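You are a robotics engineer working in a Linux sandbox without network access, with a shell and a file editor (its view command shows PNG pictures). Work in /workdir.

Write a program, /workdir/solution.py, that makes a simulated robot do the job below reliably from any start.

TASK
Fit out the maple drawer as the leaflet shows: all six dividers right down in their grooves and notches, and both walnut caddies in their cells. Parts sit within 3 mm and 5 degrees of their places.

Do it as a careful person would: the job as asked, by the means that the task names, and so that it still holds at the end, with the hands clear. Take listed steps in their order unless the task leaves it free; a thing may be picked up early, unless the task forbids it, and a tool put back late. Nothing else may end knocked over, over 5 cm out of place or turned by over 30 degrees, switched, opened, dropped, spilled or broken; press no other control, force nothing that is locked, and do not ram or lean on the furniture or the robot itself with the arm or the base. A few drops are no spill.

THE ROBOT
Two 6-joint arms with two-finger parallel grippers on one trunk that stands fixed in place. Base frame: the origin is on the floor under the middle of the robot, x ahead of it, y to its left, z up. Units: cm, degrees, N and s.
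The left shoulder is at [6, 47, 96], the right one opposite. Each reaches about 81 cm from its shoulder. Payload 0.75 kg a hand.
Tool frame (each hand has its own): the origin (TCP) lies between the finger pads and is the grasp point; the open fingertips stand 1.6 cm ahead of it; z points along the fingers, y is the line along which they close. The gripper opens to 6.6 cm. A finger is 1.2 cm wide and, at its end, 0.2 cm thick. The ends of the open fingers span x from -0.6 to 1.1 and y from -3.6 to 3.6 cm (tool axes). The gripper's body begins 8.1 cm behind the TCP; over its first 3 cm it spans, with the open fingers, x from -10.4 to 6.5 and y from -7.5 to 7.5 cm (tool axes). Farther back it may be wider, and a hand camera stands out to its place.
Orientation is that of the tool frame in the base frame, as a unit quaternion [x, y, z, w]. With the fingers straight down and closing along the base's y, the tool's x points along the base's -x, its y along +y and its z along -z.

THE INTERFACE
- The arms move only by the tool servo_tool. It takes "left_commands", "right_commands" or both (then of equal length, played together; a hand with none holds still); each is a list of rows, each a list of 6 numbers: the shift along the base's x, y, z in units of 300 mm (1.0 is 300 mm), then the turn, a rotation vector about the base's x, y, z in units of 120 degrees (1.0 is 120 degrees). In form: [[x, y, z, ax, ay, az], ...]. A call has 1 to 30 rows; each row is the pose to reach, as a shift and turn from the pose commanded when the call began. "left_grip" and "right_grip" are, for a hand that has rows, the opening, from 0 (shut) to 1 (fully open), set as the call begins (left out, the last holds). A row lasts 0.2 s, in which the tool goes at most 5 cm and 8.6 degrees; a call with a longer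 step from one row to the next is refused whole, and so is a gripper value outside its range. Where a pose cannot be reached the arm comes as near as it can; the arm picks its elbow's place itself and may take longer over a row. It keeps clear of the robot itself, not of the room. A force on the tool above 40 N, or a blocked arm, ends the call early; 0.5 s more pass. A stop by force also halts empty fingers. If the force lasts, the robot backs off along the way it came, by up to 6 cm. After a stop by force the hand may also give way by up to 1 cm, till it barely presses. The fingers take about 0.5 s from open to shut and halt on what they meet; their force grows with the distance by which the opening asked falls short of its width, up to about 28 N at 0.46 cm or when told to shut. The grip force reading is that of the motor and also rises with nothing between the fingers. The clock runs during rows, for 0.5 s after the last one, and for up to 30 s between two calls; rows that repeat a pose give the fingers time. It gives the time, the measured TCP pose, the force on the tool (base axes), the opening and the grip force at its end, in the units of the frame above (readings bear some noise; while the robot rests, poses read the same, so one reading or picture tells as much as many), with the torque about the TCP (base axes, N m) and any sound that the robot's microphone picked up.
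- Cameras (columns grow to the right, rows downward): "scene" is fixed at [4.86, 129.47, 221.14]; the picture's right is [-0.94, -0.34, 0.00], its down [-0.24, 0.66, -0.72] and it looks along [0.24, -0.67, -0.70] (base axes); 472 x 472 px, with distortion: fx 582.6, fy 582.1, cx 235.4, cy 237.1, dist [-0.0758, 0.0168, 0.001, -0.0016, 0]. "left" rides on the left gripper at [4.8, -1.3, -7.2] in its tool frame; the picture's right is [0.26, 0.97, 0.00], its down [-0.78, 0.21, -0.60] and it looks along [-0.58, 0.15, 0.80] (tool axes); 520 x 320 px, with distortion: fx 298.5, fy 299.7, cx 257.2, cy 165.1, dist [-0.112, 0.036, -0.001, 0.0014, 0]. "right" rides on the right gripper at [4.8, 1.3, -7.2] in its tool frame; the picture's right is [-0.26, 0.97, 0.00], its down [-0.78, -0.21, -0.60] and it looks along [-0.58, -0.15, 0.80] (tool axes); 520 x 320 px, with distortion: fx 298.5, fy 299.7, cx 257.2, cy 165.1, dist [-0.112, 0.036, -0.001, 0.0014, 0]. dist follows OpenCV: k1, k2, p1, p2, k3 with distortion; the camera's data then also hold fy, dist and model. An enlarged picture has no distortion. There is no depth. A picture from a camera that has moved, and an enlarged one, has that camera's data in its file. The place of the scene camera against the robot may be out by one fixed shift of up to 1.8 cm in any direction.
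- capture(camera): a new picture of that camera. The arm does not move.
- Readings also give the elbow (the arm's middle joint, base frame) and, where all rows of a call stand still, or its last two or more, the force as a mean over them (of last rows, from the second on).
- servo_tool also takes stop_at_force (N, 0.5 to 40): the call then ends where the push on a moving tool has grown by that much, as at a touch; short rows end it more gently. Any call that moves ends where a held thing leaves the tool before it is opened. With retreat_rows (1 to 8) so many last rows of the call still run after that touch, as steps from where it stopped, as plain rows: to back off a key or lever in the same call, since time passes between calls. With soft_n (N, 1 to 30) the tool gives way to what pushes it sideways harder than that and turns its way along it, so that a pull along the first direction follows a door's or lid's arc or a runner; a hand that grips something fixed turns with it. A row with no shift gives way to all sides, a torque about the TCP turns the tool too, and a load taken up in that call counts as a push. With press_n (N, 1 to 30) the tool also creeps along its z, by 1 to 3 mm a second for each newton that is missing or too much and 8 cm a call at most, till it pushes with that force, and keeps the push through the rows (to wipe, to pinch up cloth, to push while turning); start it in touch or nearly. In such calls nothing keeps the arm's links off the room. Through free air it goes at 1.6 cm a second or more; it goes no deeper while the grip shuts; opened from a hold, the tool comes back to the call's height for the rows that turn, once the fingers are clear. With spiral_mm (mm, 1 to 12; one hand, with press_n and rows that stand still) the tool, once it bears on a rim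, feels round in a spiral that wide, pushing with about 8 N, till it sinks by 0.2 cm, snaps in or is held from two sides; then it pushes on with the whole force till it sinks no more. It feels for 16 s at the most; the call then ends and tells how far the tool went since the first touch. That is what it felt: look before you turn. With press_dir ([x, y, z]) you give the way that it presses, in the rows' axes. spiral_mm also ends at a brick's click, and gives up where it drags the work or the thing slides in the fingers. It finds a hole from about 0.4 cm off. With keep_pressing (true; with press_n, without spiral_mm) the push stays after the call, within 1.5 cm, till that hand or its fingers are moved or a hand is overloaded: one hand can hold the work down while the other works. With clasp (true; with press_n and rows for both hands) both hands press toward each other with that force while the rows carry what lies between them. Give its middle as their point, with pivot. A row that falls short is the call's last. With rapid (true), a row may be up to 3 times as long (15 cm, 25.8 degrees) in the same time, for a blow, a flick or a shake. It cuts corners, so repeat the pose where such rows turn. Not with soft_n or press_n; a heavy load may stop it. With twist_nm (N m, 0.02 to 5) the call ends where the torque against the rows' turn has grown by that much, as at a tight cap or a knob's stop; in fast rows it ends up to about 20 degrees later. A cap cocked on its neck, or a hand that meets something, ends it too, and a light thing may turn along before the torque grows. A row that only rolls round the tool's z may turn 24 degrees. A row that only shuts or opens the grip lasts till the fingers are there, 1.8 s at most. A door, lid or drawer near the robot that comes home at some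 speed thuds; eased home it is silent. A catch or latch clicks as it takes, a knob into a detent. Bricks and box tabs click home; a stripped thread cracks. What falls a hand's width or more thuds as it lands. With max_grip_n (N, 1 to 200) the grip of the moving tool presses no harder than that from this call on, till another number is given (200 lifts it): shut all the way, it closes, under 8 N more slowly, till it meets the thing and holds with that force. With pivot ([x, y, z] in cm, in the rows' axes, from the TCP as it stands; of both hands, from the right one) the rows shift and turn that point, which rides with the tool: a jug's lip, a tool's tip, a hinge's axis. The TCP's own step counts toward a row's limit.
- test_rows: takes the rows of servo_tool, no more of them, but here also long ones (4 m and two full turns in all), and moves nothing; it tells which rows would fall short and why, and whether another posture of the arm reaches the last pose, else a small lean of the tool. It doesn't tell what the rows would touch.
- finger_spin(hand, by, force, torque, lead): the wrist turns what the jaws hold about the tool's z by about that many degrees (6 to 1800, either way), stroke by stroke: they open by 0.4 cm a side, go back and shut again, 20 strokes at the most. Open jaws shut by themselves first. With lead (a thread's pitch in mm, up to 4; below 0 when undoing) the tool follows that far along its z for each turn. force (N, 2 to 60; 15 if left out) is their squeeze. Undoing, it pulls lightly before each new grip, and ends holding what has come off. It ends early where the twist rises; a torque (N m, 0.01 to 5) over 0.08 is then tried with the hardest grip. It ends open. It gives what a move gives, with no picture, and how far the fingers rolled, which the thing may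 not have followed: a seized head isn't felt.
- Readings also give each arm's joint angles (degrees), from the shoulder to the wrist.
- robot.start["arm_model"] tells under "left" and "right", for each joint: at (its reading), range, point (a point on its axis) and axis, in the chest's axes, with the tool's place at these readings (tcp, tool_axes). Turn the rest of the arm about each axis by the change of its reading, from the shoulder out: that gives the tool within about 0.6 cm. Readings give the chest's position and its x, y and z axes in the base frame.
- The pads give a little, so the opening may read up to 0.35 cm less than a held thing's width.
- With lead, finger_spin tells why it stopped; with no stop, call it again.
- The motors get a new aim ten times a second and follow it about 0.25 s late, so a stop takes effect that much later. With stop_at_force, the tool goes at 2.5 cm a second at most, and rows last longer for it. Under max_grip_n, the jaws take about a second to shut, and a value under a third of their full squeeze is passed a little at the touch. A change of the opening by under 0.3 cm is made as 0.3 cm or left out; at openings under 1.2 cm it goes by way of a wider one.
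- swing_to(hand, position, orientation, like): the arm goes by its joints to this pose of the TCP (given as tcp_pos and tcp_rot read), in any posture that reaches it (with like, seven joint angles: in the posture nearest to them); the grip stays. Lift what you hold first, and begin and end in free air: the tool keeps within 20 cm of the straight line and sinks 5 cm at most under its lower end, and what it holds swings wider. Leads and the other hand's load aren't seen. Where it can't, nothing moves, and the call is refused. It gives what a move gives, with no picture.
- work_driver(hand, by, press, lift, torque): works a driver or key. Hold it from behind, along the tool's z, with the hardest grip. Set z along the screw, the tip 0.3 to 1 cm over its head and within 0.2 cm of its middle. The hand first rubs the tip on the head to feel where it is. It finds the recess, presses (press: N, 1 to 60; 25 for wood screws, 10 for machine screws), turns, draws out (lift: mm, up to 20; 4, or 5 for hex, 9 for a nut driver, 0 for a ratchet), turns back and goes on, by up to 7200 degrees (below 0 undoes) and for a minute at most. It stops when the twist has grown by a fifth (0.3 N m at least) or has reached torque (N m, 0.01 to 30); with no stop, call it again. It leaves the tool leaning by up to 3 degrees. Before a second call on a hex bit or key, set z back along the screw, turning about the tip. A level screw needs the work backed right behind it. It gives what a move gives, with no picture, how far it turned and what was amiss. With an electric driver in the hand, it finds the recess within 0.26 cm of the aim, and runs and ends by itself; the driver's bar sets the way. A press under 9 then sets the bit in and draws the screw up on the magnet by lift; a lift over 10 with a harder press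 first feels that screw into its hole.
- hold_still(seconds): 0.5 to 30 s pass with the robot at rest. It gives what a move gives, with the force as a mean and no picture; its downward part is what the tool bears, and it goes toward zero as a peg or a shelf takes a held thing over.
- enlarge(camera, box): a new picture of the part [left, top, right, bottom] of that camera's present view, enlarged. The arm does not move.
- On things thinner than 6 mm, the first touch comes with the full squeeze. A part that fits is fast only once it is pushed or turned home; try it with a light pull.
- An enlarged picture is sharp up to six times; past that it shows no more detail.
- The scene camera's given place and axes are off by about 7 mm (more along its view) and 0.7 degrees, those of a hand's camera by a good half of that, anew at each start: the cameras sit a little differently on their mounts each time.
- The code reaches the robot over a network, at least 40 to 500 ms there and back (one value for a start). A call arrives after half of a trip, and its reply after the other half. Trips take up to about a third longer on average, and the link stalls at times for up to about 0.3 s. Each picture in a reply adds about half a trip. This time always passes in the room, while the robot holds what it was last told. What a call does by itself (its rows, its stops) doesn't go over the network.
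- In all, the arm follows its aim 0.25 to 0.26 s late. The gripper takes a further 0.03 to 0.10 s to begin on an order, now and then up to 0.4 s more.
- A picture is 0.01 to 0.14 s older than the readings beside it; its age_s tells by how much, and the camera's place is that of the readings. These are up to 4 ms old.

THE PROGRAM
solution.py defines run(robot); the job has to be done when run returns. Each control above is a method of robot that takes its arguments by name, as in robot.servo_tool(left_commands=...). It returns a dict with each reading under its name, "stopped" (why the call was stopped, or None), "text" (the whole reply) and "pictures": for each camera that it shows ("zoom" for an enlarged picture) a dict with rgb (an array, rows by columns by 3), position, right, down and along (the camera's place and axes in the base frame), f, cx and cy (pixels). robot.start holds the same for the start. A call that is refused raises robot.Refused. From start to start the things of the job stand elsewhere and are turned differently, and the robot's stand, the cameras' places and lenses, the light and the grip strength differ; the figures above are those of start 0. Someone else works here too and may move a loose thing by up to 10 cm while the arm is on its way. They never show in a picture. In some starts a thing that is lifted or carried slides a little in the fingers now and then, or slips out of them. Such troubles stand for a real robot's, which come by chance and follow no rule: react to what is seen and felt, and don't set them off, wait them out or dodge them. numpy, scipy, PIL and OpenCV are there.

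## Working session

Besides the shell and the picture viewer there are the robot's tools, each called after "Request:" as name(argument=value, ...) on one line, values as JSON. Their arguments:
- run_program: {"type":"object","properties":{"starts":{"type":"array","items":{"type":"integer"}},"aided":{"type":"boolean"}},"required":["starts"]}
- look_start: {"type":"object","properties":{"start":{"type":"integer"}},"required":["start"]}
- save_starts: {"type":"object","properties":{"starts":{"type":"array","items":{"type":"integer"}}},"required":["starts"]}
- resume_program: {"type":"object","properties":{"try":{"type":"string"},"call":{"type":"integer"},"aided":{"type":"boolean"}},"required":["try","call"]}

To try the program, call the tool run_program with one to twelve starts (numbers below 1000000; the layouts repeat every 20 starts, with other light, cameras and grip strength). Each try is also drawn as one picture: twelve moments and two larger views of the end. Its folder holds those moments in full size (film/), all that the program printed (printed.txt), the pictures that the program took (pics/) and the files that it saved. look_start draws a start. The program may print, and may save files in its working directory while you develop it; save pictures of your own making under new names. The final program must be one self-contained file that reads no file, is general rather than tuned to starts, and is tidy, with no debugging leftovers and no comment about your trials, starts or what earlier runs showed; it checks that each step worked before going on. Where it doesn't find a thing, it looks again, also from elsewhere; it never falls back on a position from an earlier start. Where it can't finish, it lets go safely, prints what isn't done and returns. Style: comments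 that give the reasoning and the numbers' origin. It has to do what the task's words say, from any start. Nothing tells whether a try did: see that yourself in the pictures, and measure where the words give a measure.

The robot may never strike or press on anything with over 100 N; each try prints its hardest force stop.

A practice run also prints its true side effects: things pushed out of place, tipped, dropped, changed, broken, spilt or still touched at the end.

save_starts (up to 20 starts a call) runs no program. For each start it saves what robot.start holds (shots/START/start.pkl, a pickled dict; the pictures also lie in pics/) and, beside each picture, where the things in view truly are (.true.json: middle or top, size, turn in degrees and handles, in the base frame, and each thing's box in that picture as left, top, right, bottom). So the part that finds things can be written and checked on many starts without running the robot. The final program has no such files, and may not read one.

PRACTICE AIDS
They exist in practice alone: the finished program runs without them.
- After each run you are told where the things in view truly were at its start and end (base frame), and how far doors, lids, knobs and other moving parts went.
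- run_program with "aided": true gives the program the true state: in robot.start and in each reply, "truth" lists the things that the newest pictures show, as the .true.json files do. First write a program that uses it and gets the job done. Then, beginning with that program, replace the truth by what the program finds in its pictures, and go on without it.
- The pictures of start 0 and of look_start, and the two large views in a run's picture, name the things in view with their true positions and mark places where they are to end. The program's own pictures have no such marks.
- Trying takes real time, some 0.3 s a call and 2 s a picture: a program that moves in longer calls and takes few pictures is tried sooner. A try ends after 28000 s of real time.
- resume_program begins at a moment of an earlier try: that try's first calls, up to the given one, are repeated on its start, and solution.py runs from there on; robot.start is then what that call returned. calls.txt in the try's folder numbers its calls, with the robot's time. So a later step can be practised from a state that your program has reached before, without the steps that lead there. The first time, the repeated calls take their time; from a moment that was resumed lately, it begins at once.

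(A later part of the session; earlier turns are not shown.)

```bash
cd /workdir; cat src/p2_filter.py src/p3_vision.py
```

```text
# ---------------------------------------------------------------- what is believed

class Belief:
    """One Kalman filter over all frames: x is a correction on trial, P the covariance."""

    def __init__(self):
        self.frames, self.x, self.P = [], np.zeros(0), np.zeros((0, 0))

    def add(self, frame):
        self.frames.append(frame)
        self.x, self.P = np.pad(self.x, (0, 6)), np.pad(self.P, (0, 6))
        return slice(len(self.x) - 6, len(self.x))

    def solve(self, H, b):
        """The correction that best suits both the belief and the equations H x = b."""
        return self.P @ np.linalg.solve(np.eye(len(b)) + H @ self.P, b)

    def explain(self, A, change):
        """Add the likeliest correction x with A x = change to the one on trial."""
        self.x += self.P @ A.T @ np.linalg.solve(A @ self.P @ A.T + 1e-9 * np.eye(len(A)), change)

    def accept(self, H):
        """Keep the correction on trial, which rests on the information H."""
        P = np.linalg.solve(np.eye(len(H)) + self.P @ H, self.P)
        self.P = (P + P.T) / 2
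        for frame in self.frames:
            frame.settle()
        self.x[:] = 0


class Frame:
    """An uncertain pose that rides on another frame, or on the robot's base."""

    def __init__(self, belief, parent, local, sigma):
        self.belief, self.slot = belief, belief.add(self)
        self.reset(parent, local, sigma)

    def reset(self, parent, local, sigma):
        self.parent, self.local = parent, local
        self.belief.P[self.slot, :] = self.belief.P[:, self.slot] = 0
        self.loosen(sigma)

    def loosen(self, sigma, about=np.eye(4)):
        """Allow for an unseen step, given in the axes of a pose on this frame."""
        A = adjoint(about) * sigma
        self.belief.P[self.slot, self.slot] += A @ A.T

    def relax(self, kept, sigma, rest=np.eye(4)):
        """Forget some of what is known about a frame that plays round a pose of rest."""
        self.belief.P[self.slot, :] *= kept
        self.belief.P[:, self.slot] *= kept
        self.loosen(sigma * np.sqrt(1 - kept ** 2))
        self.local = rest @ step(kept * unstep(inv(rest) @ self.local))

    def settle(self):
        self.local = self.own_pose()

    def own_pose(self):
        return self.local @ step(self.belief.x[self.slot])

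    def own_motion(self):
        return np.eye(6)

    def pose(self):
        return self.parent.pose() @ self.own_pose() if self.parent else self.own_pose()

    def motion(self):
        """How the correction x moves this frame, as a step in the base's axes."""
        J = self.parent.motion() if self.parent else np.zeros((6, len(self.belief.x)))
        J[:, self.slot] += adjoint(self.pose()) @ self.own_motion()
        return J

    def motion_against(self, other):
        """The same as seen from another frame, as a step in this frame's axes."""
        return adjoint(inv(self.pose())) @ (self.motion() - other.motion())

    def doubt_against(self, other):
        A = self.motion_against(other)
        return A @ self.belief.P @ A.T

    def pose_in(self, other):
        return inv(other.pose()) @ self.pose()


class Body(Frame):
    """A thing of the kit."""

    def __init__(self, belief, name, parent, local, sigma):
        super().__init__(belief, parent, local, sigma)
        self.name, self.shape = name, SHAPES[name]
        self.seat = None        # its place in the drawer, once it is in there


# ---------------------------------------------------------------- pictures

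# How each wood looks on top and on its sides: log brightness against maple, log of red
# over green. Only the direction of the change across an edge is used.
LOOKS = {'maple': [(0.0, 0.17), (-0.35, 0.2)], 'cherry': [(-0.55, 0.55), (-0.9, 0.68)],
         'walnut': [(-0.9, 0.3), (-1.5, 0.35)], 'board': [(-0.35, 0.12), (-0.6, 0.15)]}
BACKGROUND, HOLLOW = [(-0.3, 0.15)] * 2, (-2.0, 0.3)


def grown(mask, pixels):
    return cv2.dilate(mask.astype(np.uint8), np.ones((2 * pixels + 1,) * 2, np.uint8)) > 0


class View:
    """A pinhole camera that rides on a frame, with the pixels that the robot hides."""

    def __init__(self, frame, mount, f, centre, size):
        self.frame, self.mount, self.f, self.centre = frame, mount, f, np.array(centre)
        self.size = np.array(size)
        self.hidden = np.zeros(size[::-1], bool)
        self.refresh()

    def refresh(self):
        self.T = self.frame.pose() @ self.mount

    def pin(self, frame):
        """Tie the view to a frame that stays, as its camera moves on."""
        self.frame, self.mount = frame, inv(frame.pose()) @ self.T
        return self

    def project(self, points):
        C = apply(inv(self.T), points)
        return C[..., :2] / np.maximum(C[..., 2:], 0.1) * self.f + self.centre, C[..., 2]

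    def pixel_size(self, point):
        return norm(point - self.T[:3, 3]) / self.f

    def rays(self, pixels):
        return np.c_[(pixels - self.centre) / self.f, np.ones(len(pixels))] @ self.T[:3, :3].T

    def outline(self, points):
        """The pixels that the hull of these points covers."""
        mask = np.zeros(self.hidden.shape, np.uint8)
        cv2.fillConvexPoly(mask, cv2.convexHull(self.project(points)[0].round().astype(np.int32)), 1)
        return mask > 0

    def discs(self, balls, extra=0.0):
        """The pixels that balls [x, y, z, radius] cover."""
        mask = np.zeros(self.hidden.shape, np.uint8)
        for pixel, depth, radius in zip(*self.project(balls[:, :3]), balls[:, 3] + extra):
            if depth > radius:
                cv2.circle(mask, tuple(map(int, pixel)), int(1.15 * self.f * radius / depth), 1, -1)
        return mask > 0

    def develop(self, rgb):
        """Take a picture in and sort its pixels by colour. The light differs, so colours
        are taken against the pale wood that fills most of any picture of the table."""
        self.rgb = cv2.GaussianBlur(rgb.astype(np.float32), (0, 0), 0.7)
        log = np.log(self.rgb + 4)
        light, red, yellow = log.mean(2), log[..., 0] - log[..., 1], log[..., 1] - log[..., 2]
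        wood = (light >= np.percentile(light, 55)) & (abs(yellow - 0.3) < 0.2) & (abs(red - 0.13) < 0.15)
        wood |= not wood.any()
        light, red, yellow = (a - np.median(a[wood]) for a in (light, red, yellow))
        tint = red + 0.12 * light       # wood grows redder in the shade; this takes that out
        self.colours = {'cherry': np.clip((tint - 0.11) / 0.1, 0, 1) * (yellow > -0.15),
                        'walnut': np.clip(np.min([-0.45 - light, 4 * (red - yellow - 0.04), 5 * (0.15 - tint),
                                                  4 * (red + 0.08), 4 * (yellow + 0.32)], 0) / 0.25, 0, 1)}
        self.colours['walnut'][light < -1.9] = 1        # the inside of a caddy shows no colour
        grey = ((light < -0.45) & (red < 0.03) & (yellow < -0.06)).astype(np.uint8)
        self.grey = cv2.morphologyEx(grey, cv2.MORPH_OPEN, np.ones((3, 3), np.uint8)) > 0


def cast(bodies, origin, rays):
    """For each ray the distance (in lengths of the ray), body and normal that it first meets."""
    every = np.arange(len(rays))
    far, which, normal = np.full(len(rays), 1e3), np.full(len(rays), -1), np.zeros((len(rays), 3))
    for k, body in enumerate(bodies):
        T = body.pose()
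        local = rays @ T[:3, :3] + 1e-9
        t = (body.shape.boxes[:, :, None] - apply(inv(T), origin)) / local
        entry = t.min(1)
        near = entry.max(2)
        near[(near > t.max(1).min(2)) | (near < 0)] = np.inf
        box = near.argmin(0)
        hit = near[box, every] < far
        axis = entry[box, every].argmax(1)
        far[hit], which[hit] = near[box, every][hit], k
        normal[hit] = (T[:3, :3].T[axis] * -np.sign(local[every, axis])[:, None])[hit]
    return far, which, normal


class Edges:
    """Points on the edges of the wanted bodies that a view should show, some pixels apart."""

    def __init__(self, view, bodies, wanted, spacing=6):
        view.refresh()
        found = [self._points(view, body, spacing) for body in wanted]
        self.owner = np.repeat(np.arange(len(wanted)), [len(f[0]) for f in found])
        self.pixel, self.depth, self.across, self.slope, self.edge = map(np.concatenate, zip(*found))
        self.edge = self.edge * len(wanted) + self.owner
        self._keep(cast(bodies, view.T[:3, 3], view.rays(self.pixel))[0] > self.depth - 0.06)

    def _keep(self, which):
        for name, values in vars(self).items():
            setattr(self, name, values[which])

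    @staticmethod
    def _points(view, body, spacing):
        T, shape = body.pose(), body.shape
        pixel, depth = view.project(apply(T, shape.points))
        inside = (depth > 1.5) & (pixel > 3).all(1) & (pixel < view.size - 4).all(1)
        advance = np.minimum(norm(np.diff(pixel, axis=0, prepend=pixel[:1])), spacing)
        advance[np.diff(shape.edge, prepend=-1) != 0] = spacing
        keep = np.flatnonzero(inside & (np.diff(np.cumsum(advance) // spacing, prepend=-1) > 0))
        keep = keep[~view.hidden[tuple(pixel[keep].round().astype(int).T[::-1])]]
        points, pixel, depth = shape.points[keep], pixel[keep], depth[keep]
        along = unit(view.project(apply(T, points + 0.01 * shape.along[keep]))[0] - pixel)
        across = along[:, ::-1] * [-1, 1]
        # Pixels that the edge moves across itself for each component of a step of the body.
        inward = -(across * (pixel - view.centre)).sum(1) / view.f
        push = np.c_[across, inward] * (view.f / depth)[:, None] @ view.T[:3, :3].T @ T[:3, :3]
        return pixel, depth, across, np.c_[push, np.cross(points, push)], shape.edge[keep]

    def expect(self, view, bodies):
        """Work out how the look should change across each edge, and drop the flush ones."""
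        looks = np.array([LOOKS[body.shape.wood] for body in bodies] + [BACKGROUND])
        sides = []
        for sign in (-1, 1):
            rays = view.rays(self.pixel + 1.3 * sign * self.across)
            far, which, normal = cast(bodies, view.T[:3, 3], rays)
            look, hit = looks[which, (normal[:, Z] < 0.7) * 1], view.T[:3, 3] + rays * far[:, None]
            for body in bodies:
                local = apply(inv(body.pose()), hit) - body.shape.middle
                look[(abs(local) < body.shape.hollow).all(1)] = HOLLOW
            sides.append((look, which, normal, hit))
        (look0, which0, normal0, hit0), (look1, which1, normal1, hit1) = sides
        parallel = (which0 == which1) & ((normal0 * normal1).sum(1) > 0.9)
        rise = ((hit1 - hit0) * normal0).sum(1)
        self.change = look1 - look0
        self.change[:, 0] += 0.6 * np.sign(rise) * (parallel & (abs(rise) < 0.6))   # grooves are dark
        self._keep(~parallel | (abs(rise) > 0.1))

    def measure(self, view, reach):
        """Offsets and strengths of the three best steps in the picture across each edge."""
        offsets = np.arange(-reach - 2, reach + 2.1, 0.5)
        along = self.across[:, None, None, ::-1] * [1, -1] * np.array([[-2], [0], [2]])
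        grid = self.pixel[:, None, None] + self.across[:, None, None] * offsets[:, None, None] + along
        u, v = grid.reshape(len(grid), -1, 2).astype(np.float32).transpose(2, 0, 1)
        colour = cv2.remap(view.rgb, u, v, cv2.INTER_CUBIC, borderMode=cv2.BORDER_REPLICATE)
        colour = colour.reshape(len(grid), -1, 3, 3).mean(2)
        hidden = cv2.remap(view.hidden.astype(np.uint8), u, v, cv2.INTER_NEAREST, borderValue=1)
        hidden = hidden.reshape(len(grid), -1, 3).any(2)[:, 2:-2]
        rise = colour[:, 2:] - colour[:, :-2]
        ratio = rise / (cv2.blur(colour, (13, 1))[:, 1:-1] + 15)
        seen = np.stack([ratio.mean(2), 2 * (ratio[..., 0] - ratio[..., 1])], 2)
        expected = self.change * [1, 2]
        self.plain = norm(expected) > 0.5       # otherwise the change may go either way
        score = np.where(self.plain[:, None], (seen * unit(expected)[:, None]).sum(2), norm(seen))
        peak = score[:, 1:-1]
        peak = peak * ((peak > score[:, :-2]) & (peak >= score[:, 2:]) & (peak > 0.025) & ~hidden)
        i, j = np.arange(len(grid))[:, None], np.argsort(-peak, 1)[:, :3]
        a, b, c = (norm(rise)[i, j + k] for k in range(3))
        fine = np.clip(0.25 * (a - c) / np.minimum(a - 2 * b + c, -1e-6), -0.75, 0.75)
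        return offsets[j + 2] + fine, peak[i, j]

    def precision(self, view):
        """Weight of each point: 0.5 px of noise of its own, and an error that it shares
        with its whole edge, 0.25 px from blur and 0.15 mm from the model."""
        _, edge, count = np.unique(self.edge, return_inverse=True, return_counts=True)
        return 1 / (0.5 ** 2 + count[edge] / 2 * (0.25 ** 2 + (0.015 * view.f / self.depth) ** 2))


def fit_edges(belief, views, bodies, wanted):
    """Put the correction on trial that lays the model's edges on those in the pictures. Gives
    its information, and the numbers of plain edge points found and expected, by view and body."""
    for reach in (10, 5, 2.5):
        terms = []
        for v, view in enumerate(views):
            edges = Edges(view, bodies, wanted)
            edges.expect(view, bodies)
            if len(edges.owner) >= 10:
                J = np.zeros((len(edges.owner), len(belief.x)))
                for k, body in enumerate(wanted):
                    J[edges.owner == k] = edges.slope[edges.owner == k] @ body.motion_against(view.frame)
                terms.append((J, *edges.measure(view, reach), edges.precision(view), edges.plain,
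                              v * len(wanted) + edges.owner))
        if not terms:
            return np.zeros_like(belief.P), *np.zeros((2, len(views), len(wanted)))
        J, offsets, strengths, precision, plain, owner = map(np.concatenate, zip(*terms))
        window = np.minimum(reach, 2 + 3 * np.sqrt(abs((J @ belief.P * J).sum(1))))
        offsets = offsets + (J @ belief.x)[:, None]
        for narrowing in 0.75 ** np.arange(7):
            width = np.maximum(0.9, 0.75 * window * narrowing)
            miss = (offsets - (J @ belief.x)[:, None]) / width[:, None]
            weights = np.minimum(strengths / 0.12, 1) * np.exp(-0.5 * miss ** 2)
            weights /= weights.sum(1, keepdims=True) + 0.15      # the rest: no edge is the right one
            trust = J.T * (precision * (0.9 / width))
            H = trust * weights.sum(1) @ J
            belief.x = belief.solve(H, trust @ (weights * offsets).sum(1))
    return H, *(np.bincount(owner, w, len(views) * len(wanted)).reshape(len(views), -1)
                for w in (plain * weights.sum(1), plain))


BOX_EDGES = np.array([(i, i | bit) for i in range(8) for bit in (1, 2, 4) if not i & bit])


def covered(view, sums, corners):
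    """Sum of a map over the outline of each of many boxes; sums runs along the map's rows."""
    pixel = view.project(corners)[0].astype(np.float32)
    top, bottom = (np.clip(a, 0, view.size[1] - 1) for a in (pixel[..., 1].min(1), pixel[..., 1].max(1)))
    rows = top[:, None] + np.outer(bottom - top, np.arange(0.5, 20, dtype=np.float32) / 20)
    a, b = pixel[:, None, BOX_EDGES[:, 0]], pixel[:, None, BOX_EDGES[:, 1]]
    t = (rows[..., None] - a[..., 1]) / (b[..., 1] - a[..., 1] + 1e-4)
    column, crosses = a[..., 0] + t * (b[..., 0] - a[..., 0]), (t >= 0) & (t <= 1)
    left, right = np.where(crosses, column, 1e4).min(2), np.where(crosses, column, -1).max(2)
    left, right = (np.clip(c + 0.5, 0, view.size[0]).astype(int) for c in (np.minimum(left, right), right))
    rows = rows.round().astype(int)
    return (sums[rows, right] - sums[rows, left]).mean(1) * (bottom - top)


def search(looks, T, boxes, doubt, tries, rng):
    """The pose round T, drawn from the covariance doubt, that lays the boxes riding on it on most
    evidence in the looks (view, evidence). The best draws are varied less and less."""
    looks = [(view, np.pad(np.cumsum(evidence, 1), ((0, 0), (1, 0))) * view.pixel_size(T[:3, 3]) ** 2)
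             for view, evidence in looks]
    values, vectors = np.linalg.eigh(doubt)
    root = vectors * np.sqrt(abs(values))
    draws = np.r_[np.zeros((1, 6)), 1.3 * rng.normal(size=(tries, 6))]
    for width in (0.5, 0.3, 0.2, 0.12, 0.07, 0.04, 0.02, 0):
        draws = draws.clip(-3.2, 3.2)
        steps = draws @ root.T
        R = Rotation.from_euler('xyz', steps[:, 3:]).as_matrix()
        score = sum(covered(view, sums, apply(T, corners @ R.transpose(0, 2, 1) + steps[:, None, :3]))
                    for corners in boxes for view, sums in looks)
        best = np.argsort(0.002 * abs(score.max()) * (draws ** 2).sum(1) - score)[:25]
        draws = np.r_[draws[best], np.repeat(draws[best], 16, 0) + width * rng.normal(size=(400, 6))]
    search.score = score[best[0]]  # dbg
    return T @ pose(R[best[0]], steps[best[0], :3])
```

```bash
cd /workdir; cat src/p4_arm.py
```

```text
# ---------------------------------------------------------------- the arms

JOINTS = [0, 1, 3, 4, 5, 6]             # the readings list a third joint that never moves
DOWN = np.diag([-1.0, 1.0, -1.0])       # fingers down, closing along y
OPEN = 6.6

# Outline of the open +y finger as its camera sees it, in tool axes: upper edge, the tip's
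# two corners, lower edge. Triangulated from the two hand cameras.
FINGER = np.array([[1.69, 4.82, -2.0], [0.95, 3.33, 1.6], [-0.03, 3.28, 1.48], [-1.23, 3.6, -2.0]])


def finger_balls(opening):
    """Balls [x, y, z, radius] in tool axes that fill the fingers; they taper as FINGER does."""
    balls = []
    for back in (0.3, 1.0, 1.9, 3.0, 4.4, 6.2, 8.2):
        radius = max(0.3, 0.1 + 0.21 * back)
        for x in (-0.05 - 0.33 * back + radius, 0.95 + 0.2 * back - radius):
            balls += [[x, side * (opening / 2 + radius), 1.6 - back, radius] for side in (-1, 1)]
    return np.array(balls)


# The rest of the hand, as the other hand's camera shows it: the fingers' rail, the housing
# and its bracket, the camera on either side, motor and wrist.
HAND_BALLS = np.array([[0.6, y, -10.0, 2.6] for y in (-5, 0, 5)] + [[-8.0, 0, -10.8, 3.2], [-4.0, 0, -12.0, 2.5]]
                      + [[5.3, y, -8.3, 1.5] for y in (-1.3, 1.3)] + [[0, 0, -14.5, 3.5], [0, 0, -20.0, 4.0]])


SHUN = 2.5      # the robot keeps its hands and arms about this far apart by its own rules


@functools.lru_cache(maxsize=64)
def hand_balls(opening, extra=0.0):
    return np.r_[finger_balls(opening), HAND_BALLS + [0, 0, 0, extra]]


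class Linkage(Frame):
    """An arm's six joints from the shoulder on. What is uncertain is each joint's zero."""

    def __init__(self, belief, parent, model):
        super().__init__(belief, parent, None, np.full(6, 3 * DEG))
        points = np.array(model['point'])
        self.side = np.sign(model['axis'][0][Z])      # the left arm counts three joints backward
        self.lengths = norm(np.diff([points[1], points[3], points[5], model['tcp']], axis=0))
        upper = rot(Z, -self.side * model['at'][0] * DEG) @ (points[3] - points[1])
        self.crank = np.arctan2(upper[X], upper[Z]) - model['at'][1] * DEG     # the elbow is set off
        self.limits = np.array(model['range'])[JOINTS] * DEG
        self.q, self.zeros = np.zeros(6), np.zeros(6)

    def forward(self, q):
        """The tool's pose, and the axis of each joint and a point on it."""
        A = rot(Z, self.side * q[0])
        B = A @ rot(Y, q[1] + q[2] - np.pi / 2)
        C = B @ rot(X, self.side * q[3]) @ rot(Y, q[4])
        elbow = A @ rot(Y, q[1] + self.crank)[:, Z] * self.lengths[0]
        wrist = elbow + B[:, X] * self.lengths[1]
        T = pose(C @ rot(X, self.side * q[5]) @ rot(Y, np.pi / 2), wrist + C[:, X] * self.lengths[2])
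        axes = np.array([self.side * A[:, Z], A[:, Y], A[:, Y], self.side * B[:, X], C[:, Y], self.side * C[:, X]])
        return T, axes, np.array([np.zeros(3), np.zeros(3), elbow, wrist, wrist, wrist])

    def backward(self, T):
        """Joint angles, elbow up, that put the tool at T; None where it is too far."""
        (a, b, c), R = self.lengths, T[:3, :3]
        wrist = T[:3, 3] - R[:, Z] * c
        far = norm(wrist)
        if not 15 < far < a + b:
            return None
        heading = np.arctan2(wrist[Y], wrist[X])
        lean = np.arccos(wrist[Z] / far) - np.arccos((a * a + far * far - b * b) / (2 * a * far))
        bend = np.arccos((far * far - a * a - b * b) / (2 * a * b))
        M = (rot(Z, heading) @ rot(Y, lean + bend - np.pi / 2)).T @ R @ rot(Y, -np.pi / 2)
        return np.array([self.side * heading, lean - self.crank, bend + self.crank,
                         self.side * np.arctan2(M[1, 0], -M[2, 0]), np.arccos(np.clip(M[0, 0], -1, 1)),
                         self.side * np.arctan2(M[0, 1], M[0, 2])])

    def rates(self, q):
        """Shift and turn of the tool, in the shoulder's axes, for each joint's turn."""
        T, axes, points = self.forward(q)
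        return np.c_[np.cross(axes, T[:3, 3] - points), axes].T

    def true_angles(self):
        return self.q + self.zeros + self.belief.x[self.slot]

    def settle(self):
        self.zeros = self.zeros + self.belief.x[self.slot]

    def own_pose(self):
        return self.forward(self.true_angles())[0]

    def own_motion(self):
        return adjoint(pose(self.own_pose()[:3, :3].T)) @ self.rates(self.true_angles())


class Arm:
    """One arm, moved by its joints: rows are the poses of chosen joint angles, so that none
    can be out of reach. Angles q are those that the motors read."""

    WANDER = spread(0.04, 0.06)     # what the calibration leaves unexplained, anew in each posture

    def __init__(self, robot, name, belief, arms):
        self.robot, self.name, self.belief, self.arms = robot, name, belief, arms
        model, picture = robot.start['arm_model'][name], robot.start['pictures'][name]
        self.shoulder = np.array(model['point'][1]) + np.round(robot.start['chest position'], 1)
        self.base = Frame(belief, None, pose(p=self.shoulder), spread(0.6, (0.6, 0.6, 0.3)))
        self.links = Linkage(belief, self.base, model)
        self.wrist = Frame(belief, self.links, pose(), spread(0.5, 0.4))
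        self.hand = Frame(belief, self.wrist, pose(), self.WANDER)      # carries the camera
        self.tool = Frame(belief, self.hand, pose(), spread((0.04, 0.03, 0.08), 0.3))
        self.held, self.width = None, 0.0       # the part in the fingers, and its width there
        self.lags = np.zeros((2, 6))
        self.read(robot.start)
        self.mount = inv(pose(p=self.shoulder) @ self.links.forward(self.q)[0]) @ camera_pose(picture)
        self.goal = self.aim = None     # the angles last wanted, and those commanded for them
        self.aim_known = False

    @property
    def q(self):
        return self.links.q

    def read(self, reply):
        """Take in the readings. They are rounded, so tool pose and elbow sharpen the angles."""
        value = lambda key: np.array(reply[f'{self.name}_{key}'], float)
        q = value('joint angles')[JOINTS] * DEG
        T, axes, points = self.links.forward(q)
        told = pose(Rotation.from_quat(value('tcp_rot')).as_matrix(), value('tcp_pos') - self.shoulder)
        elbow_rates = np.cross(axes, points[2] - points).T * (np.arange(6) < 2)
        weights = 1 / np.repeat([0.015, 0.001, 0.015, 0.0006, 0.0006], 3)     # noise of each kind
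        A = np.r_[self.links.rates(q), elbow_rates, np.eye(6)] * weights[:, None]
        b = np.r_[gap(told, T), value('elbow') - self.shoulder - points[2], np.zeros(6)] * weights
        self.opening = float(value('opening'))
        self.arrive(q + np.linalg.lstsq(A, b, rcond=None)[0])

    def read_camera(self, picture):
        """A picture comes without readings, but the joints creep; its camera's place tells how far."""
        told = pose(p=-self.shoulder) @ camera_pose(picture) @ inv(self.mount)
        self.arrive(self.q + np.linalg.solve(self.links.rates(self.q), gap(told, self.links.forward(self.q)[0])))

    def arrive(self, q):
        self.hand.relax(np.exp(-norm(q - self.q) / (40 * DEG)), self.WANDER)
        self.links.q = q

    # Where things are for given angles, and the other way round.

    def tip(self):
        return self.wrist.local @ self.hand.local @ self.tool.local

    def tool_at(self, q):
        return self.base.local @ self.links.forward(q + self.links.zeros)[0] @ self.tip()

    def angles_for(self, T, margin=6 * DEG):
        """Angles that truly put the tool at T. None near a joint's limit, or where elbow or
        wrist are so straight that the robot might take the other way round them."""
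        true = self.links.backward(inv(self.base.local) @ T @ inv(self.tip()))
        if true is None:
            return None
        q = true - self.links.zeros
        free = np.minimum(q - self.links.limits[:, 0], self.links.limits[:, 1] - q).min()
        bend = min(min(q[2], true[2]) - self.links.crank - 3 * DEG, q[4], true[4])
        return q if free > 0.6 * margin and bend > 3 * DEG + 2 * margin else None

    def balls(self, q=None, opening=None):
        """Balls [x, y, z, radius] that fill fingers, hand and arm."""
        q = self.q if q is None else q
        balls = moved(self.tool_at(q), hand_balls(self.opening if opening is None else opening))
        shoulder, elbow, wrist = apply(self.base.local, self.links.forward(q + self.links.zeros)[2][1:4])
        links = np.r_[np.linspace(shoulder, elbow, 6)[2:], np.linspace(elbow, wrist, 8)[1:-1]]
        return np.r_[balls, np.c_[links, np.full(len(links), 4.5)]]

    # Moving.

    def lag(self, q, way):
        """How far the command must lead the angles q, for joints that turn up (+1), down (-1)
        or not at all (0): the sag under the arm's weight, plus the friction, which grows with
        that load. The figures are this type of arm's means; self.lags learns the rest."""
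        T, axes, points = self.links.forward(q)
        elbow, wrist = points[2], points[3]
        load = np.zeros(6)      # N m, from the links' masses in kg and the joints that bear them
        for mass, centre, n in ((0.8, 0.7 * elbow, 2), (0.75, (elbow + wrist) / 2, 3),
                                (0.9, 0.6 * wrist + 0.4 * T[:3, 3], 5)):
            load[:n] += (axes * np.cross(centre - points, [0, 0, -0.0981 * mass])).sum(1)[:n]
        sag = np.array([0, -0.15 - 0.13 * load[1], -0.6, -load[3], -0.08, 0]) * DEG
        friction = np.array([0.26, 0.15 + 0.08 * load[1], 0.34, 0.12, 0.14, 0.22]) * DEG
        return sag + self.lags[0] + way * (friction + self.lags[1])

    def aim_at(self, q):
        """Command the angles outright. Rows count from the commanded pose, which no reading
        tells, so it is set like this whenever that count is in doubt."""
        aim = q + self.lag(q, 0)
        T = self.links.forward(aim)[0]
        try:
            reply = self.robot.swing_to(hand=self.name, position=(T[:3, 3] + self.shoulder).tolist(),
                                        orientation=Rotation.from_matrix(T[:3, :3]).as_quat().tolist(),
                                        like=np.insert(q / DEG, 2, 0).tolist())
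        except self.robot.Refused:      # it is tried again after the next move through free air
            print('   swing refused')  # dbg
            return
        self.goal, self.aim, self.aim_known = q, aim, True
        for arm in self.arms:
            arm.read(reply)

    def stay(self):
        """Begin afresh from where the arm is. At the start and after a stop, the command is near."""
        self.goal, self.aim, self.aim_known = self.q, self.q, False
        self.aim_at(self.q)

    def send(self, aims, **options):
        """Play commanded angles as rows; False if the robot stopped early or fell short. Twenty
        rows of 8 degrees stay under the half turn that a rotation vector can tell."""
        scale = np.repeat([30, 120 * DEG], 3)
        for first in range(0, len(aims), 20):
            batch, T = aims[first:first + 20], self.links.forward(self.aim)[0]
            rows = [(gap(self.links.forward(aim)[0], T) / scale).tolist() for aim in batch]
            reply = self.robot.servo_tool(**{f'{self.name}_commands': rows}, **options)
            self.aim = batch[-1]
            for arm in self.arms:
                arm.read(reply)
            why = reply['stopped'] or next((line for line in reply['text'].splitlines() if 'out of reach' in line), '')
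            if why:
                print(f'The {self.name} arm: {why}')
                self.stay()
                return False
        return True

    def travel(self, route):
        """Go through the angles of a route, at up to 4.5 cm and 8 degrees a row."""
        corners = [self.aim] + [q + self.lag(q, 0) for q in route]
        fine = np.concatenate([np.linspace(a, b, 24, endpoint=False) for a, b in zip(corners, corners[1:])]
                              + [corners[-1:]])
        poses = [self.links.forward(aim)[0] for aim in fine]
        steps = np.array([gap(b, a) for a, b in zip(poses, poses[1:])])
        rows = np.r_[0, np.cumsum(np.maximum(norm(steps[:, :3]) / 4.5, norm(steps[:, 3:]) / (7.8 * DEG)) + 1e-9)]
        pace = np.r_[0.3, 0.7, np.ones(int(rows[-1])), 0.6, 0.3, 0.1, 0]      # ease in and out
        marks = np.cumsum(pace) / pace.sum() * rows[-1]
        self.goal = route[-1]
        arrived = self.send(np.array([np.interp(marks, rows, column) for column in fine.T]).T)
        if arrived and not self.aim_known:
            self.aim_at(self.goal)
        return arrived

    def line(self, B, pace=0.3, free=True, **options):
        """Take the tool straight to B, pace cm a row, leading each joint by its lag. Where it
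        ends in free air, what is left over improves the lags; only in part, since the joints
        stick and slip by some 0.15 degrees at random. False if the robot stopped early."""
        A = self.tool_at(self.goal)
        whole = unstep(inv(A) @ B)
        count = int(max(norm(whole[:3]), 12 * norm(whole[3:])) / pace) + 2
        aims, way, last = [self.aim], np.zeros(6), self.q
        for share in np.linspace(0, 1, count + 1)[1:]:
            q = self.angles_for(A @ step(share * whole), 2 * DEG)
            if q is None:
                raise Trouble(f'the {self.name} arm does not reach')
            moves = abs(q - last) > 0.04 * DEG
            way, last = np.where(moves, np.sign(q - last), way), np.where(moves, q, last)
            aims.append(np.where(way != 0, q + self.lag(q, way), aims[-1]))
        self.goal = q
        arrived = self.send(aims[1:] + aims[-1:] * 2 + [q + self.lag(q, 0)], **options)   # led on, they would creep
        if arrived and free and norm(gap(self.tool.pose(), B)[:3]) > 0.8:       # more than any lag
            print('   far miss', gap(self.tool.pose(), B)[:3])  # dbg
            self.aim_at(q)
        elif arrived and free and self.aim_known:
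            left = np.clip(q - self.q, -0.5 * DEG, 0.5 * DEG) * abs(way)
            self.lags = np.clip(self.lags + [0.25 * left, 0.08 * way * left], -0.5 * DEG, 0.5 * DEG)
        return arrived

    def grip(self, opening):
        """Open or shut the fingers, without moving."""
        self.send([self.aim] * 3, **{f'{self.name}_grip': min(opening / OPEN, 1.0)})

    def grips(self):
        """Whether the opening suits the width; things read about 1 mm thinner between the pads."""
        return abs(self.opening + 0.1 - self.width) < 0.3

    def check_grip(self):
        if self.held and not self.grips():
            raise Astray(f'the {self.held.name} has left the fingers')


def camera_pose(picture):
    axes = np.array([picture['right'], picture['down'], picture['along']]).T
    return pose(Rotation.from_matrix(axes).as_matrix(), picture['position'])
```

```bash
cd /workdir; cat src/p5_room.py src/p6_setup.py
```

```text
# ---------------------------------------------------------------- the workplace

# Space kept free for things that are not modelled, as boxes (pose, low, high). On the
# board: the table, cloths up to 13 cm high beside it, and the leaflet, which leans back
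# behind it. On the robot's base: its own deck.
KEEP_OUT = [(pose(), (-25, -99, -9), (60, 99, -BOARD)),
            (pose(), (-25, -99, 0), (60, -47, 13)), (pose(), (-25, 51, 0), (60, 99, 8)),
            (pose(rot(Y, 31 * DEG), (17, 0, -BOARD)), (0, -32, 0), (30, 32, 36))]
DECK = (pose(), (-40, -99, 0), (17, 99, 89))

# Until it is found, the kit is somewhere on the table between the arms.
ANYWHERE = pose(p=(43, 0, TABLE + BOARD)), spread((10, 12, 0.3), (0.1, 0.1, 5))

# The share of a body's plain edge points that a wrong fit can match, and from which it counts as seen.
CHANCE, FOUND = 0.4, 0.5


def box_distance(balls, boxes):
    """The least distance from any ball to any box (pose, low, high)."""
    poses, low, high = boxes
    local = balls[:, :3] @ poses[:, :3, :3] - poses[:, None, :3, 3] @ poses[:, :3, :3]
    outside = np.maximum(low[:, None] - local, local - high[:, None])
    return (norm(np.maximum(outside, 0)) + np.minimum(outside.max(2), 0) - balls[:, 3]).min()


def ball_distance(some, others):
    return (norm(some[:, None, :3] - others[:, :3]) - some[:, 3:] - others[:, 3]).min()


def part_balls(shape, T, spacing=2.4):
    axes = [np.linspace(a + 0.3, b - 0.3, int((b - a - 0.6) / spacing + 1.9)) for a, b in zip(shape.low, shape.high)]
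    points = apply(T, list(itertools.product(*axes)))
    return np.c_[points, np.full(len(points), 0.3)]


class Workplace:
    """The robot and the kit as they are believed to be: looking at them, and moving among them."""

    def __init__(self, robot):
        self.robot, self.belief, self.rng = robot, Belief(), np.random.default_rng(0)
        belief = self.belief
        self.arms = []
        self.arms += [Arm(robot, name, belief, self.arms) for name in ('left', 'right')]
        for arm in self.arms:
            arm.stay()
        self.scene = Frame(belief, None, camera_pose(robot.start['pictures']['scene']), spread(1.3, 0.7))
        self.board = Body(belief, 'board', None, *ANYWHERE)
        # Cleats and racks leave the drawer and the dividers a little play.
        self.drawer = Body(belief, 'drawer', self.board, pose(), spread((0.08, 0.08, 0.01), (0.03, 0.03, 0.2)))
        self.dividers = [Body(belief, name, self.board, pose(p=(0, y, 0)), spread((0.15, 0.04, 0.01), (1, 0.03, 0.2)))
                         for name, y, _ in RACKS]
        self.caddies = [Body(belief, 'caddy', self.board, pose(p=(0, 40, 0)), np.zeros(6)) for _ in range(2)]
        self.parts = self.dividers + self.caddies
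        self.known = [self.board, self.drawer] + self.dividers      # the caddies join when found
        self.misses = collections.Counter()     # added costs of grasps that have failed

    def other(self, arm):
        return self.arms[arm is self.arms[0]]

    # Keeping clear.

    def boxes(self, without=(), slab=True):
        """Boxes to keep clear of. While a part is missing, a slab stands for wherever it may be."""
        boxes = [(T, *box) for body in self.known if body not in without
                 for T in [body.pose()] for box in body.shape.boxes]
        boxes += [DECK] + [(self.board.pose() @ T, low, high) for T, low, high in KEEP_OUT]
        if slab and any(part not in self.known for part in self.parts):
            boxes.append((self.board.pose(), (-25, -99, 0), (60, 99, 11)))
        return [np.array(column, float) for column in zip(*boxes)]

    def balls(self, arm, q=None):
        """Balls that fill an arm and what it holds."""
        if not arm.held:
            return arm.balls(q)
        T = arm.tool_at(arm.q if q is None else q) @ arm.held.local
        return np.r_[arm.balls(q), part_balls(arm.held.shape, T)]

    def clearance_of(self, arm):
        """A function that tells how far the arm, at given angles, is from everything else."""
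        boxes, other = self.boxes(without=[arm.held]), self.balls(self.other(arm))

        def clearance(q):
            balls = self.balls(arm, q)
            return min(box_distance(balls, boxes), ball_distance(balls, other) - SHUN)
        return clearance

    def margin(self, arm):
        """Clearance wanted on the way: 2 cm for lag and cut corners, and the arm's doubt."""
        return 2 + min(np.sqrt(np.trace(arm.tool.doubt_against(self.drawer)[:3, :3])), 5)

    def route(self, arm, goal):
        """Angles to go through, or None. Ends that lie closer than the margin lower it."""
        clearance = self.clearance_of(arm)
        need = min(self.margin(arm), clearance(arm.q) - 0.4, clearance(goal) - 0.4)
        if clearance(goal) < -1:
            return None

        def free(route):
            return all(clearance(q) >= need for a, b in zip([arm.q] + route, route)
                       for q in self.rng.permutation(np.linspace(a, b, int(norm(b - a) / (4 * DEG)) + 3)))

        def routes():
            yield [goal]
            for height in (4, 8, 14):
                up, over = (arm.angles_for(raised(arm.tool_at(q), height)) for q in (arm.q, goal))
                yield from ([up, goal], [over, goal], [up, over, goal])
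            for wide in np.linspace(5, 30, 60) * DEG:
                via = (arm.q + goal) / 2 + wide * self.rng.normal(size=6) * [1, 0.6, 0.6, 0.5, 0.5, 1.5]
                yield [arm.angles_for(arm.tool_at(via)), goal]
            yield [self.home(arm), goal]
        return next((r for r in routes() if all(q is not None for q in r) and free(r)), None)

    @staticmethod
    def home(arm, inward=0):
        """High in front of its own shoulder, out of the other arm's way; the camera looks
        ahead, or is turned inward."""
        return arm.angles_for(pose(rot(Z, -np.sign(arm.shoulder[Y]) * inward) @ DOWN, arm.shoulder + (26, 0, 12)))

    def go(self, arm, goal):
        """Take an arm to these angles, sending the other one home if it is idle and in the way."""
        for _ in range(3 if goal is not None else 0):
            route, other = self.route(arm, goal), self.other(arm)
            if not other.held and (route is None or ball_distance(self.balls(arm, goal), self.balls(other)) < 4):
                away = self.route(other, self.home(other))
                if away:
                    other.travel(away)
                route = self.route(arm, goal)
            if route and arm.travel(route):
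                return
            arm.check_grip()
        raise Trouble(f'the {arm.name} arm found no free way')

    # Looking.

    def view(self, arm=None, picture=None):
        """The view of an arm's camera, or else the scene camera's; with a picture, or as planned."""
        lens = picture or self.robot.start['pictures'][arm.name if arm else 'scene']
        view = View(arm.hand if arm else self.scene, arm.mount if arm else pose(),
                    lens['f'], (lens['cx'], lens['cy']), lens['rgb'].shape[1::-1])
        others = np.concatenate([a.balls() for a in self.arms if a is not arm])
        if arm:
            roots = [FINGER[1] + 2.1 * (FINGER[0] - FINGER[1]), FINGER[2] + 2.1 * (FINGER[3] - FINGER[2])]
            finger = np.r_[FINGER[1:3], roots] + [0, (arm.opening - OPEN) / 2, 0]
            for side in (-1, 1):
                view.hidden |= view.outline(apply(arm.tool.pose(), finger * [1, side, 1]))
        if picture:     # near where the robot should be, its grey tells just where it is
            view.develop(picture['rgb'])
            view.hidden |= view.grey & (grown(view.hidden, 30) | view.discs(others, 3) | (arm is None))
        else:
            view.hidden |= view.discs(others)
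        view.hidden = grown(view.hidden, 3)
        return view

    def photograph(self, arm=None, points=None):
        """A new picture, enlarged to show these points and a little more."""
        name = arm.name if arm else 'scene'
        whole, lens = self.view(arm), self.robot.start['pictures'][name]
        low, high = np.zeros(2), whole.size
        if points is not None:
            ideal = (whole.project(points)[0] - whole.centre) / whole.f
            r2 = np.minimum((ideal ** 2).sum(1, keepdims=True), 1.2)
            pixel = ideal * (1 + lens['dist'][0] * r2 + lens['dist'][1] * r2 ** 2) * whole.f + whole.centre
            half = np.maximum(np.ptp(pixel, axis=0) / 2 + 8, whole.size / 10)     # at most five times
            middle = np.clip((pixel.min(0) + pixel.max(0)) / 2, 20, whole.size - 20)
            low, high = np.maximum(middle - half, 0), np.minimum(middle + half, whole.size)
        picture = self.robot.enlarge(camera=name, box=[int(a) for a in (*low, *high)])['pictures']['zoom']
        if arm:
            arm.read_camera(picture)
        return self.view(arm, picture)

    def blur(self, view, body):
        """By how many pixels a body may lie off in a view."""
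        C, corners = body.doubt_against(view.frame), body.shape.corners
        worst = max(np.trace(A @ C @ A.T) for A in (np.c_[np.eye(3), -skew(p)] for p in corners))
        return np.sqrt(worst) / view.pixel_size(body.pose()[:3, 3])

    def evidence(self, view, group):
        """+1 where a pixel has the group's colour, -0.7 where not; 0 where the robot hides it
        or another thing accounts for the colour: a known part, or one over 13 cm wide."""
        wood = group[0].shape.wood
        evidence = (1.7 * view.colours[wood] - 0.7) * ~view.hidden
        half = int(6.5 / view.pixel_size(group[0].pose()[:3, 3]))
        other = grown(~grown(np.pad(evidence <= 0, 1, constant_values=True), half), half + 3)[1:-1, 1:-1]
        for body in self.known:
            if body.shape.wood == wood and body not in group:
                other |= grown(view.outline(apply(body.pose(), body.shape.corners)), 2)
        return np.where(other, np.minimum(evidence, 0), evidence)

    def seek(self, view, leader, group, tries=2000):
        """Put the correction on trial that lays a rigid group of parts on its colour."""
        view.refresh()
        boxes = [apply(body.pose_in(leader), hull) for body in group for hull in body.shape.hulls]
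        goal = inv(view.frame.pose()) @ search([(view, self.evidence(view, group))], leader.pose(), boxes,
                                               leader.doubt_against(view.frame), tries, self.rng)
        for _ in range(3):
            self.belief.explain(leader.motion_against(view.frame), unstep(inv(leader.pose_in(view.frame)) @ goal))

    def fit(self, view, wanted):
        """Fit the wanted bodies, leaving out those whose edges are not where they should be.
        Gives the fit's merit and information, and the bodies seen."""
        start = self.belief.x.copy()
        H, (found,), (expected,) = fit_edges(self.belief, [view], self.known, wanted)
        view.found = {b: (f / max(e, 1), int(e)) for b, f, e in zip(wanted, found, expected)}  # dbg
        shown = expected >= 8
        seen = shown & (found > FOUND * expected)
        if seen.any() and (seen != shown).any():
            self.belief.x = start
            H = fit_edges(self.belief, [view], self.known, list(itertools.compress(wanted, seen == shown)))[0]
        return (found - CHANCE * expected).sum(), H, list(itertools.compress(wanted, seen))

    def examine(self, view, subject=None):
        """Correct the belief by a picture. Gives the bodies that it shows where they are now
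        believed to be. Where edges could be mistaken for others, colour finds the way first."""
        wanted, belief, trials = self.known[1:], self.belief, []
        standing = [d for d in self.dividers if d in self.known and d.parent in (self.board, self.drawer)]
        kit_vague = self.blur(view, self.drawer) > 8
        subject_vague = subject is not None and self.blur(view, subject) > 4
        for by_colour in (False, True) if kit_vague or subject_vague else (False,):
            belief.x[:] = 0
            if by_colour and kit_vague and standing:
                self.seek(view, self.board, standing, 5000)
            if by_colour and subject_vague:
                self.seek(view, subject, [subject])
            trials.append((*self.fit(view, wanted), belief.x.copy()))
            view.founds = getattr(view, 'founds', [])[:len(trials) - 1] + [view.found]  # dbg
        view.found = view.founds[np.argmax([t[0] for t in trials])]  # dbg
        merit, H, seen, belief.x = max(trials, key=lambda trial: trial[0])
        if not seen or merit < (40 if kit_vague else 0):
            belief.x[:], seen = 0, []
        belief.accept(H * bool(seen))
        view.refresh()
        return seen

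    def viewpoints(self, arm, target, distances, count):
        """Angles, clear of everything, from which an arm's camera has the target in the upper
        middle of its picture, which the open fingers leave free."""
        clearance, margin = self.clearance_of(arm), self.margin(arm)
        for _ in range(60 * count):
            heading, roll = self.rng.uniform(-np.pi, np.pi, 2)
            sight = rot(Z, heading) @ rot(Y, self.rng.uniform(115, 178) * DEG) @ rot(Z, roll)
            camera = pose(sight @ rot(X, -17 * DEG), target - sight[:, Z] * self.rng.uniform(*distances))
            q = arm.angles_for(camera @ inv(arm.mount) @ arm.tool.local)
            if q is not None and abs(q[3]) < 80 * DEG and abs(q[5]) < 150 * DEG and clearance(q) > margin + 1:
                yield q
                count -= 1
                if not count:
                    return

    def planned_view(self, arm, q):
        """The view that an arm's camera would have at the angles q."""
        now, arm.links.q = arm.q, q
        view = self.view(arm)
        arm.links.q = now
        return view.pin(self.drawer)



class Survey(Workplace):
    """Finding the kit, and calibrating the arms and cameras on it."""

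    def find_kit(self):
        """The pattern of red dividers tells roughly where the kit is, and its edges must bear
        that out. Where the scene camera does not find it, the hands look across the table."""
        for arm in self.arms:
            self.go(arm, self.home(arm))
        for arm in [None, None, *self.arms] * 2:
            self.board.reset(None, *ANYWHERE)
            if arm:
                self.go(arm, self.home(arm, 60 * DEG))
            self.seek(self.photograph(arm), self.board, self.dividers, 12000)
            self.belief.accept(0 * self.belief.P)
            self.board.reset(None, self.board.local, spread((1.5, 1.5, 0.3), (0.1, 0.1, 1.5)))
            if len(self.examine(self.photograph(arm, apply(self.board.pose(), self.board.shape.corners)))) >= 3:
                return
        raise Trouble('the kit is nowhere to be seen')

    def find_fingers(self, arm, views):
        """Locate the fingers against the camera. They are the one thing that is dark in every view."""
        light = np.log(np.max([view.rgb.mean(2) for view in views], 0) + 10)
        t = np.linspace(0.1, 0.9, 12)[:, None, None]
        lines = np.stack([FINGER[:-1], FINGER[1:]], 1)
        lines = np.r_[lines, lines[:, ::-1] * [1, -1, 1]]      # the finger lies to the left of each line
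        points, along = lines[:, 0] + t * (lines[:, 1] - lines[:, 0]), unit(lines[:, 1] - lines[:, 0])
        view, shift = views[0], np.zeros(3)
        view.refresh()
        for width in (24, 16, 10, 6, 3, 2, 1, 1):
            shifts = shift + np.r_[np.zeros((1, 3)), 0.02 * width * self.rng.normal(size=(600, 3))]
            pixel, ahead = (view.project(apply(arm.hand.pose(), p + shifts[:, None, None]))[0]
                            for p in (points, points + 0.01 * along))
            across = unit(ahead - pixel)[..., ::-1] * [-1, 1]
            contrast = 0
            for offset in np.array([-1, -0.5, 0.5, 1]) * width:
                u, v = (pixel + offset * across).reshape(len(shifts), -1, 2).astype(np.float32).transpose(2, 0, 1)
                contrast += np.sign(offset) * cv2.remap(light, u, v, cv2.INTER_LINEAR, borderMode=cv2.BORDER_REPLICATE)
            shift = shifts[np.minimum(contrast, 2).sum(1).argmax()]
        arm.tool.local = pose(p=shift)

    def calibrate(self, arm):
        """Look at the kit from postures that differ much, first from afar."""
        visited, views = [], []
        for _ in range(16):
            first = len(views) < 2
            side = 0 if first else 10 * np.sign(arm.shoulder[Y]) * (len(views) % 2)
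            target = apply(self.drawer.pose(), (0, side, 4))
            options = list(self.viewpoints(arm, target, (42, 55) if first else (22, 42), 24))
            shown = np.array([len(Edges(self.planned_view(arm, q), self.known, self.dividers if first else
                                        [self.drawer], 12).owner) for q in options])
            novelty = [min([norm((q - v) * [1.5, 1.5, 1.5, 1, 1, 0.7]) for v in visited] + [1.5]) for q in options]
            if not options:
                continue
            visited.append(options[np.argmax(shown ** (2 if first else 0.7) * novelty)])
            self.go(arm, visited[-1])
            view = self.photograph(arm)
            if self.examine(view):
                views.append(view)
            if len(views) == 7:
                self.find_fingers(arm, views)
                return self.go(arm, self.home(arm))
        raise Trouble(f'the {arm.name} camera does not find the drawer')

    def look_at(self, target, earlier):
        """A steep picture of a place from a free hand, from another side than the earlier views."""
        options = []
        for arm in self.arms:
            for q in () if arm.held else self.viewpoints(arm, target, (28, 42), 12):
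                view = self.planned_view(arm, q)
                sight = unit(target - view.T[:3, 3])
                novelty = min([norm(sight - unit(target - v.T[:3, 3])) for v in earlier] + [0.7])
                blocked = view.discs(self.other(arm).balls()).mean()
                options.append((sight[Z] - novelty + 2 * blocked + 0.05 * norm(q - arm.q), arm, q))
        if not options:
            raise Trouble('no camera gets to look there')
        _, arm, q = min(options, key=lambda option: option[0])
        self.go(arm, q)
        return self.photograph(arm)

    def locate(self, *parts, likely=()):
        """Find parts anew, however they lie; likely poses are tried besides. Looks go in turn to
        where a part was last believed to be, ever wider round that, and to the best guess so far."""
        self.known = [body for body in self.known if body not in parts]
        last, views = {part: part.pose_in(self.drawer) for part in parts}, []
        for attempt in range(9):
            missing = [part for part in parts if part not in self.known]
            if not missing:
                return
            near = {part: apply(self.drawer.pose(), [*last[part][:2, 3] + 1.5 * attempt * self.rng.normal(size=2), 3])
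                    if attempt % 2 == 0 else apply(part.pose(), part.shape.middle) for part in missing}
            target = near[missing[0]]
            for source in ('hand', 'hand', 'scene')[attempt > 0:2 + (attempt % 3 == 0)]:
                view = (self.look_at(target, views) if source == 'hand' else
                        self.photograph(None, target + 24 * np.r_[np.eye(3), -np.eye(3)] * [1, 1, 0.3]))
                self.examine(view)
                views.append(view.pin(self.drawer))
            for part in missing:
                self.recognise(part, near[part], [last[part], *likely], views[-6:])
        if any(part not in self.known for part in parts):
            raise Trouble(f'a {parts[0].name} is nowhere to be seen')

    def guesses(self, part, near, views):
        """Poses that lay a part on its colour in all views: standing on the board, or any way
        up. Colour does not tell which of its sides is which, so each comes in four flips."""
        shape, looks = part.shape, [(view, self.evidence(view, [part])) for view in views]
        hulls, centred = [hull - shape.middle for hull in shape.hulls], pose(p=-shape.middle)
        turn = 1 / np.sqrt(shape.half @ shape.half - shape.half ** 2) / DEG     # degrees that move a corner by 1 cm
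        flips = ([rot(Y, k * np.pi / 2) for k in range(4)] if part in self.caddies else
                 [np.eye(3)] + [rot(axis, np.pi) for axis in (X, Y, Z)])
        standing = shape.middle[Z], spread((8, 8, 0.3), (1, 1, 50))
        anyhow = 3.5, spread((8, 8, 2), (50, 2 * turn[Y], 50))
        for height, wide in (standing, anyhow, anyhow, anyhow):
            T = pose(p=(near[X], near[Y], self.board.pose()[Z, 3] + height))
            for sigma, tries in ((wide, 6000), (spread(1.2, 1.2 * turn), 2000)):
                T = search(looks, T, hulls, np.diag(sigma ** 2), tries, self.rng)
            print('   colour %.0f' % search.score, T[:3, 3], Rotation.from_matrix(T[:3, :3]).as_euler('xyz', True))  # dbg
            for flip in flips:
                yield T @ pose(flip) @ centred, spread(0.5, 0.6 * turn)

    def recognise(self, part, near, likely, views):
        """Fit each guess by its edges, and take the best that is not stuck in another thing. Its
        notches may be hidden, so a guess loses a little by how far it is turned from the first
        likely pose. The part counts as known again if three views bear it out."""
        K, boxes = self.drawer.pose(), self.boxes(without=[part], slab=False)

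        def trial(T, sigma):
            part.reset(self.drawer, inv(K) @ T, np.zeros(6))
            part.loosen(sigma, pose(p=part.shape.middle))
            _, found, expected = fit_edges(self.belief, views, self.known + [part], [part])
            T, self.belief.x[:] = part.pose(), 0
            sunk = max(-box_distance(part_balls(part.shape, T, 1.0), boxes) - 0.3, 0)
            turned = norm(gap(T, K @ likely[0])[3:]) / np.pi
            merit = (found - CHANCE * expected).sum() * (1 - 0.2 * turned) - 100 * sunk
            return merit, ((expected >= 15) & (found > FOUND * expected)).sum(), T, sigma

        trials = [trial(K @ P, spread(0.1, 0.5)) for P in likely]
        trials += [trial(T, sigma) for T, sigma in self.guesses(part, near, views)]
        trials += [trial(T, sigma) for _, _, T, sigma in sorted(trials, key=lambda t: -t[0])[:5]]
        merit, witnesses, T, _ = max(trials, key=lambda t: t[0])
        print('   edges %.0f' % merit, witnesses, 'of', len(views), apply(T, part.shape.middle), 'xyz', Rotation.from_matrix(T[:3, :3]).as_euler('xyz', True), np.round([t[0] for t in trials]))  # dbg
        part.reset(self.drawer, inv(K) @ T, spread(0.15, 1))
        if witnesses >= 3:
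            self.known.append(part)
```

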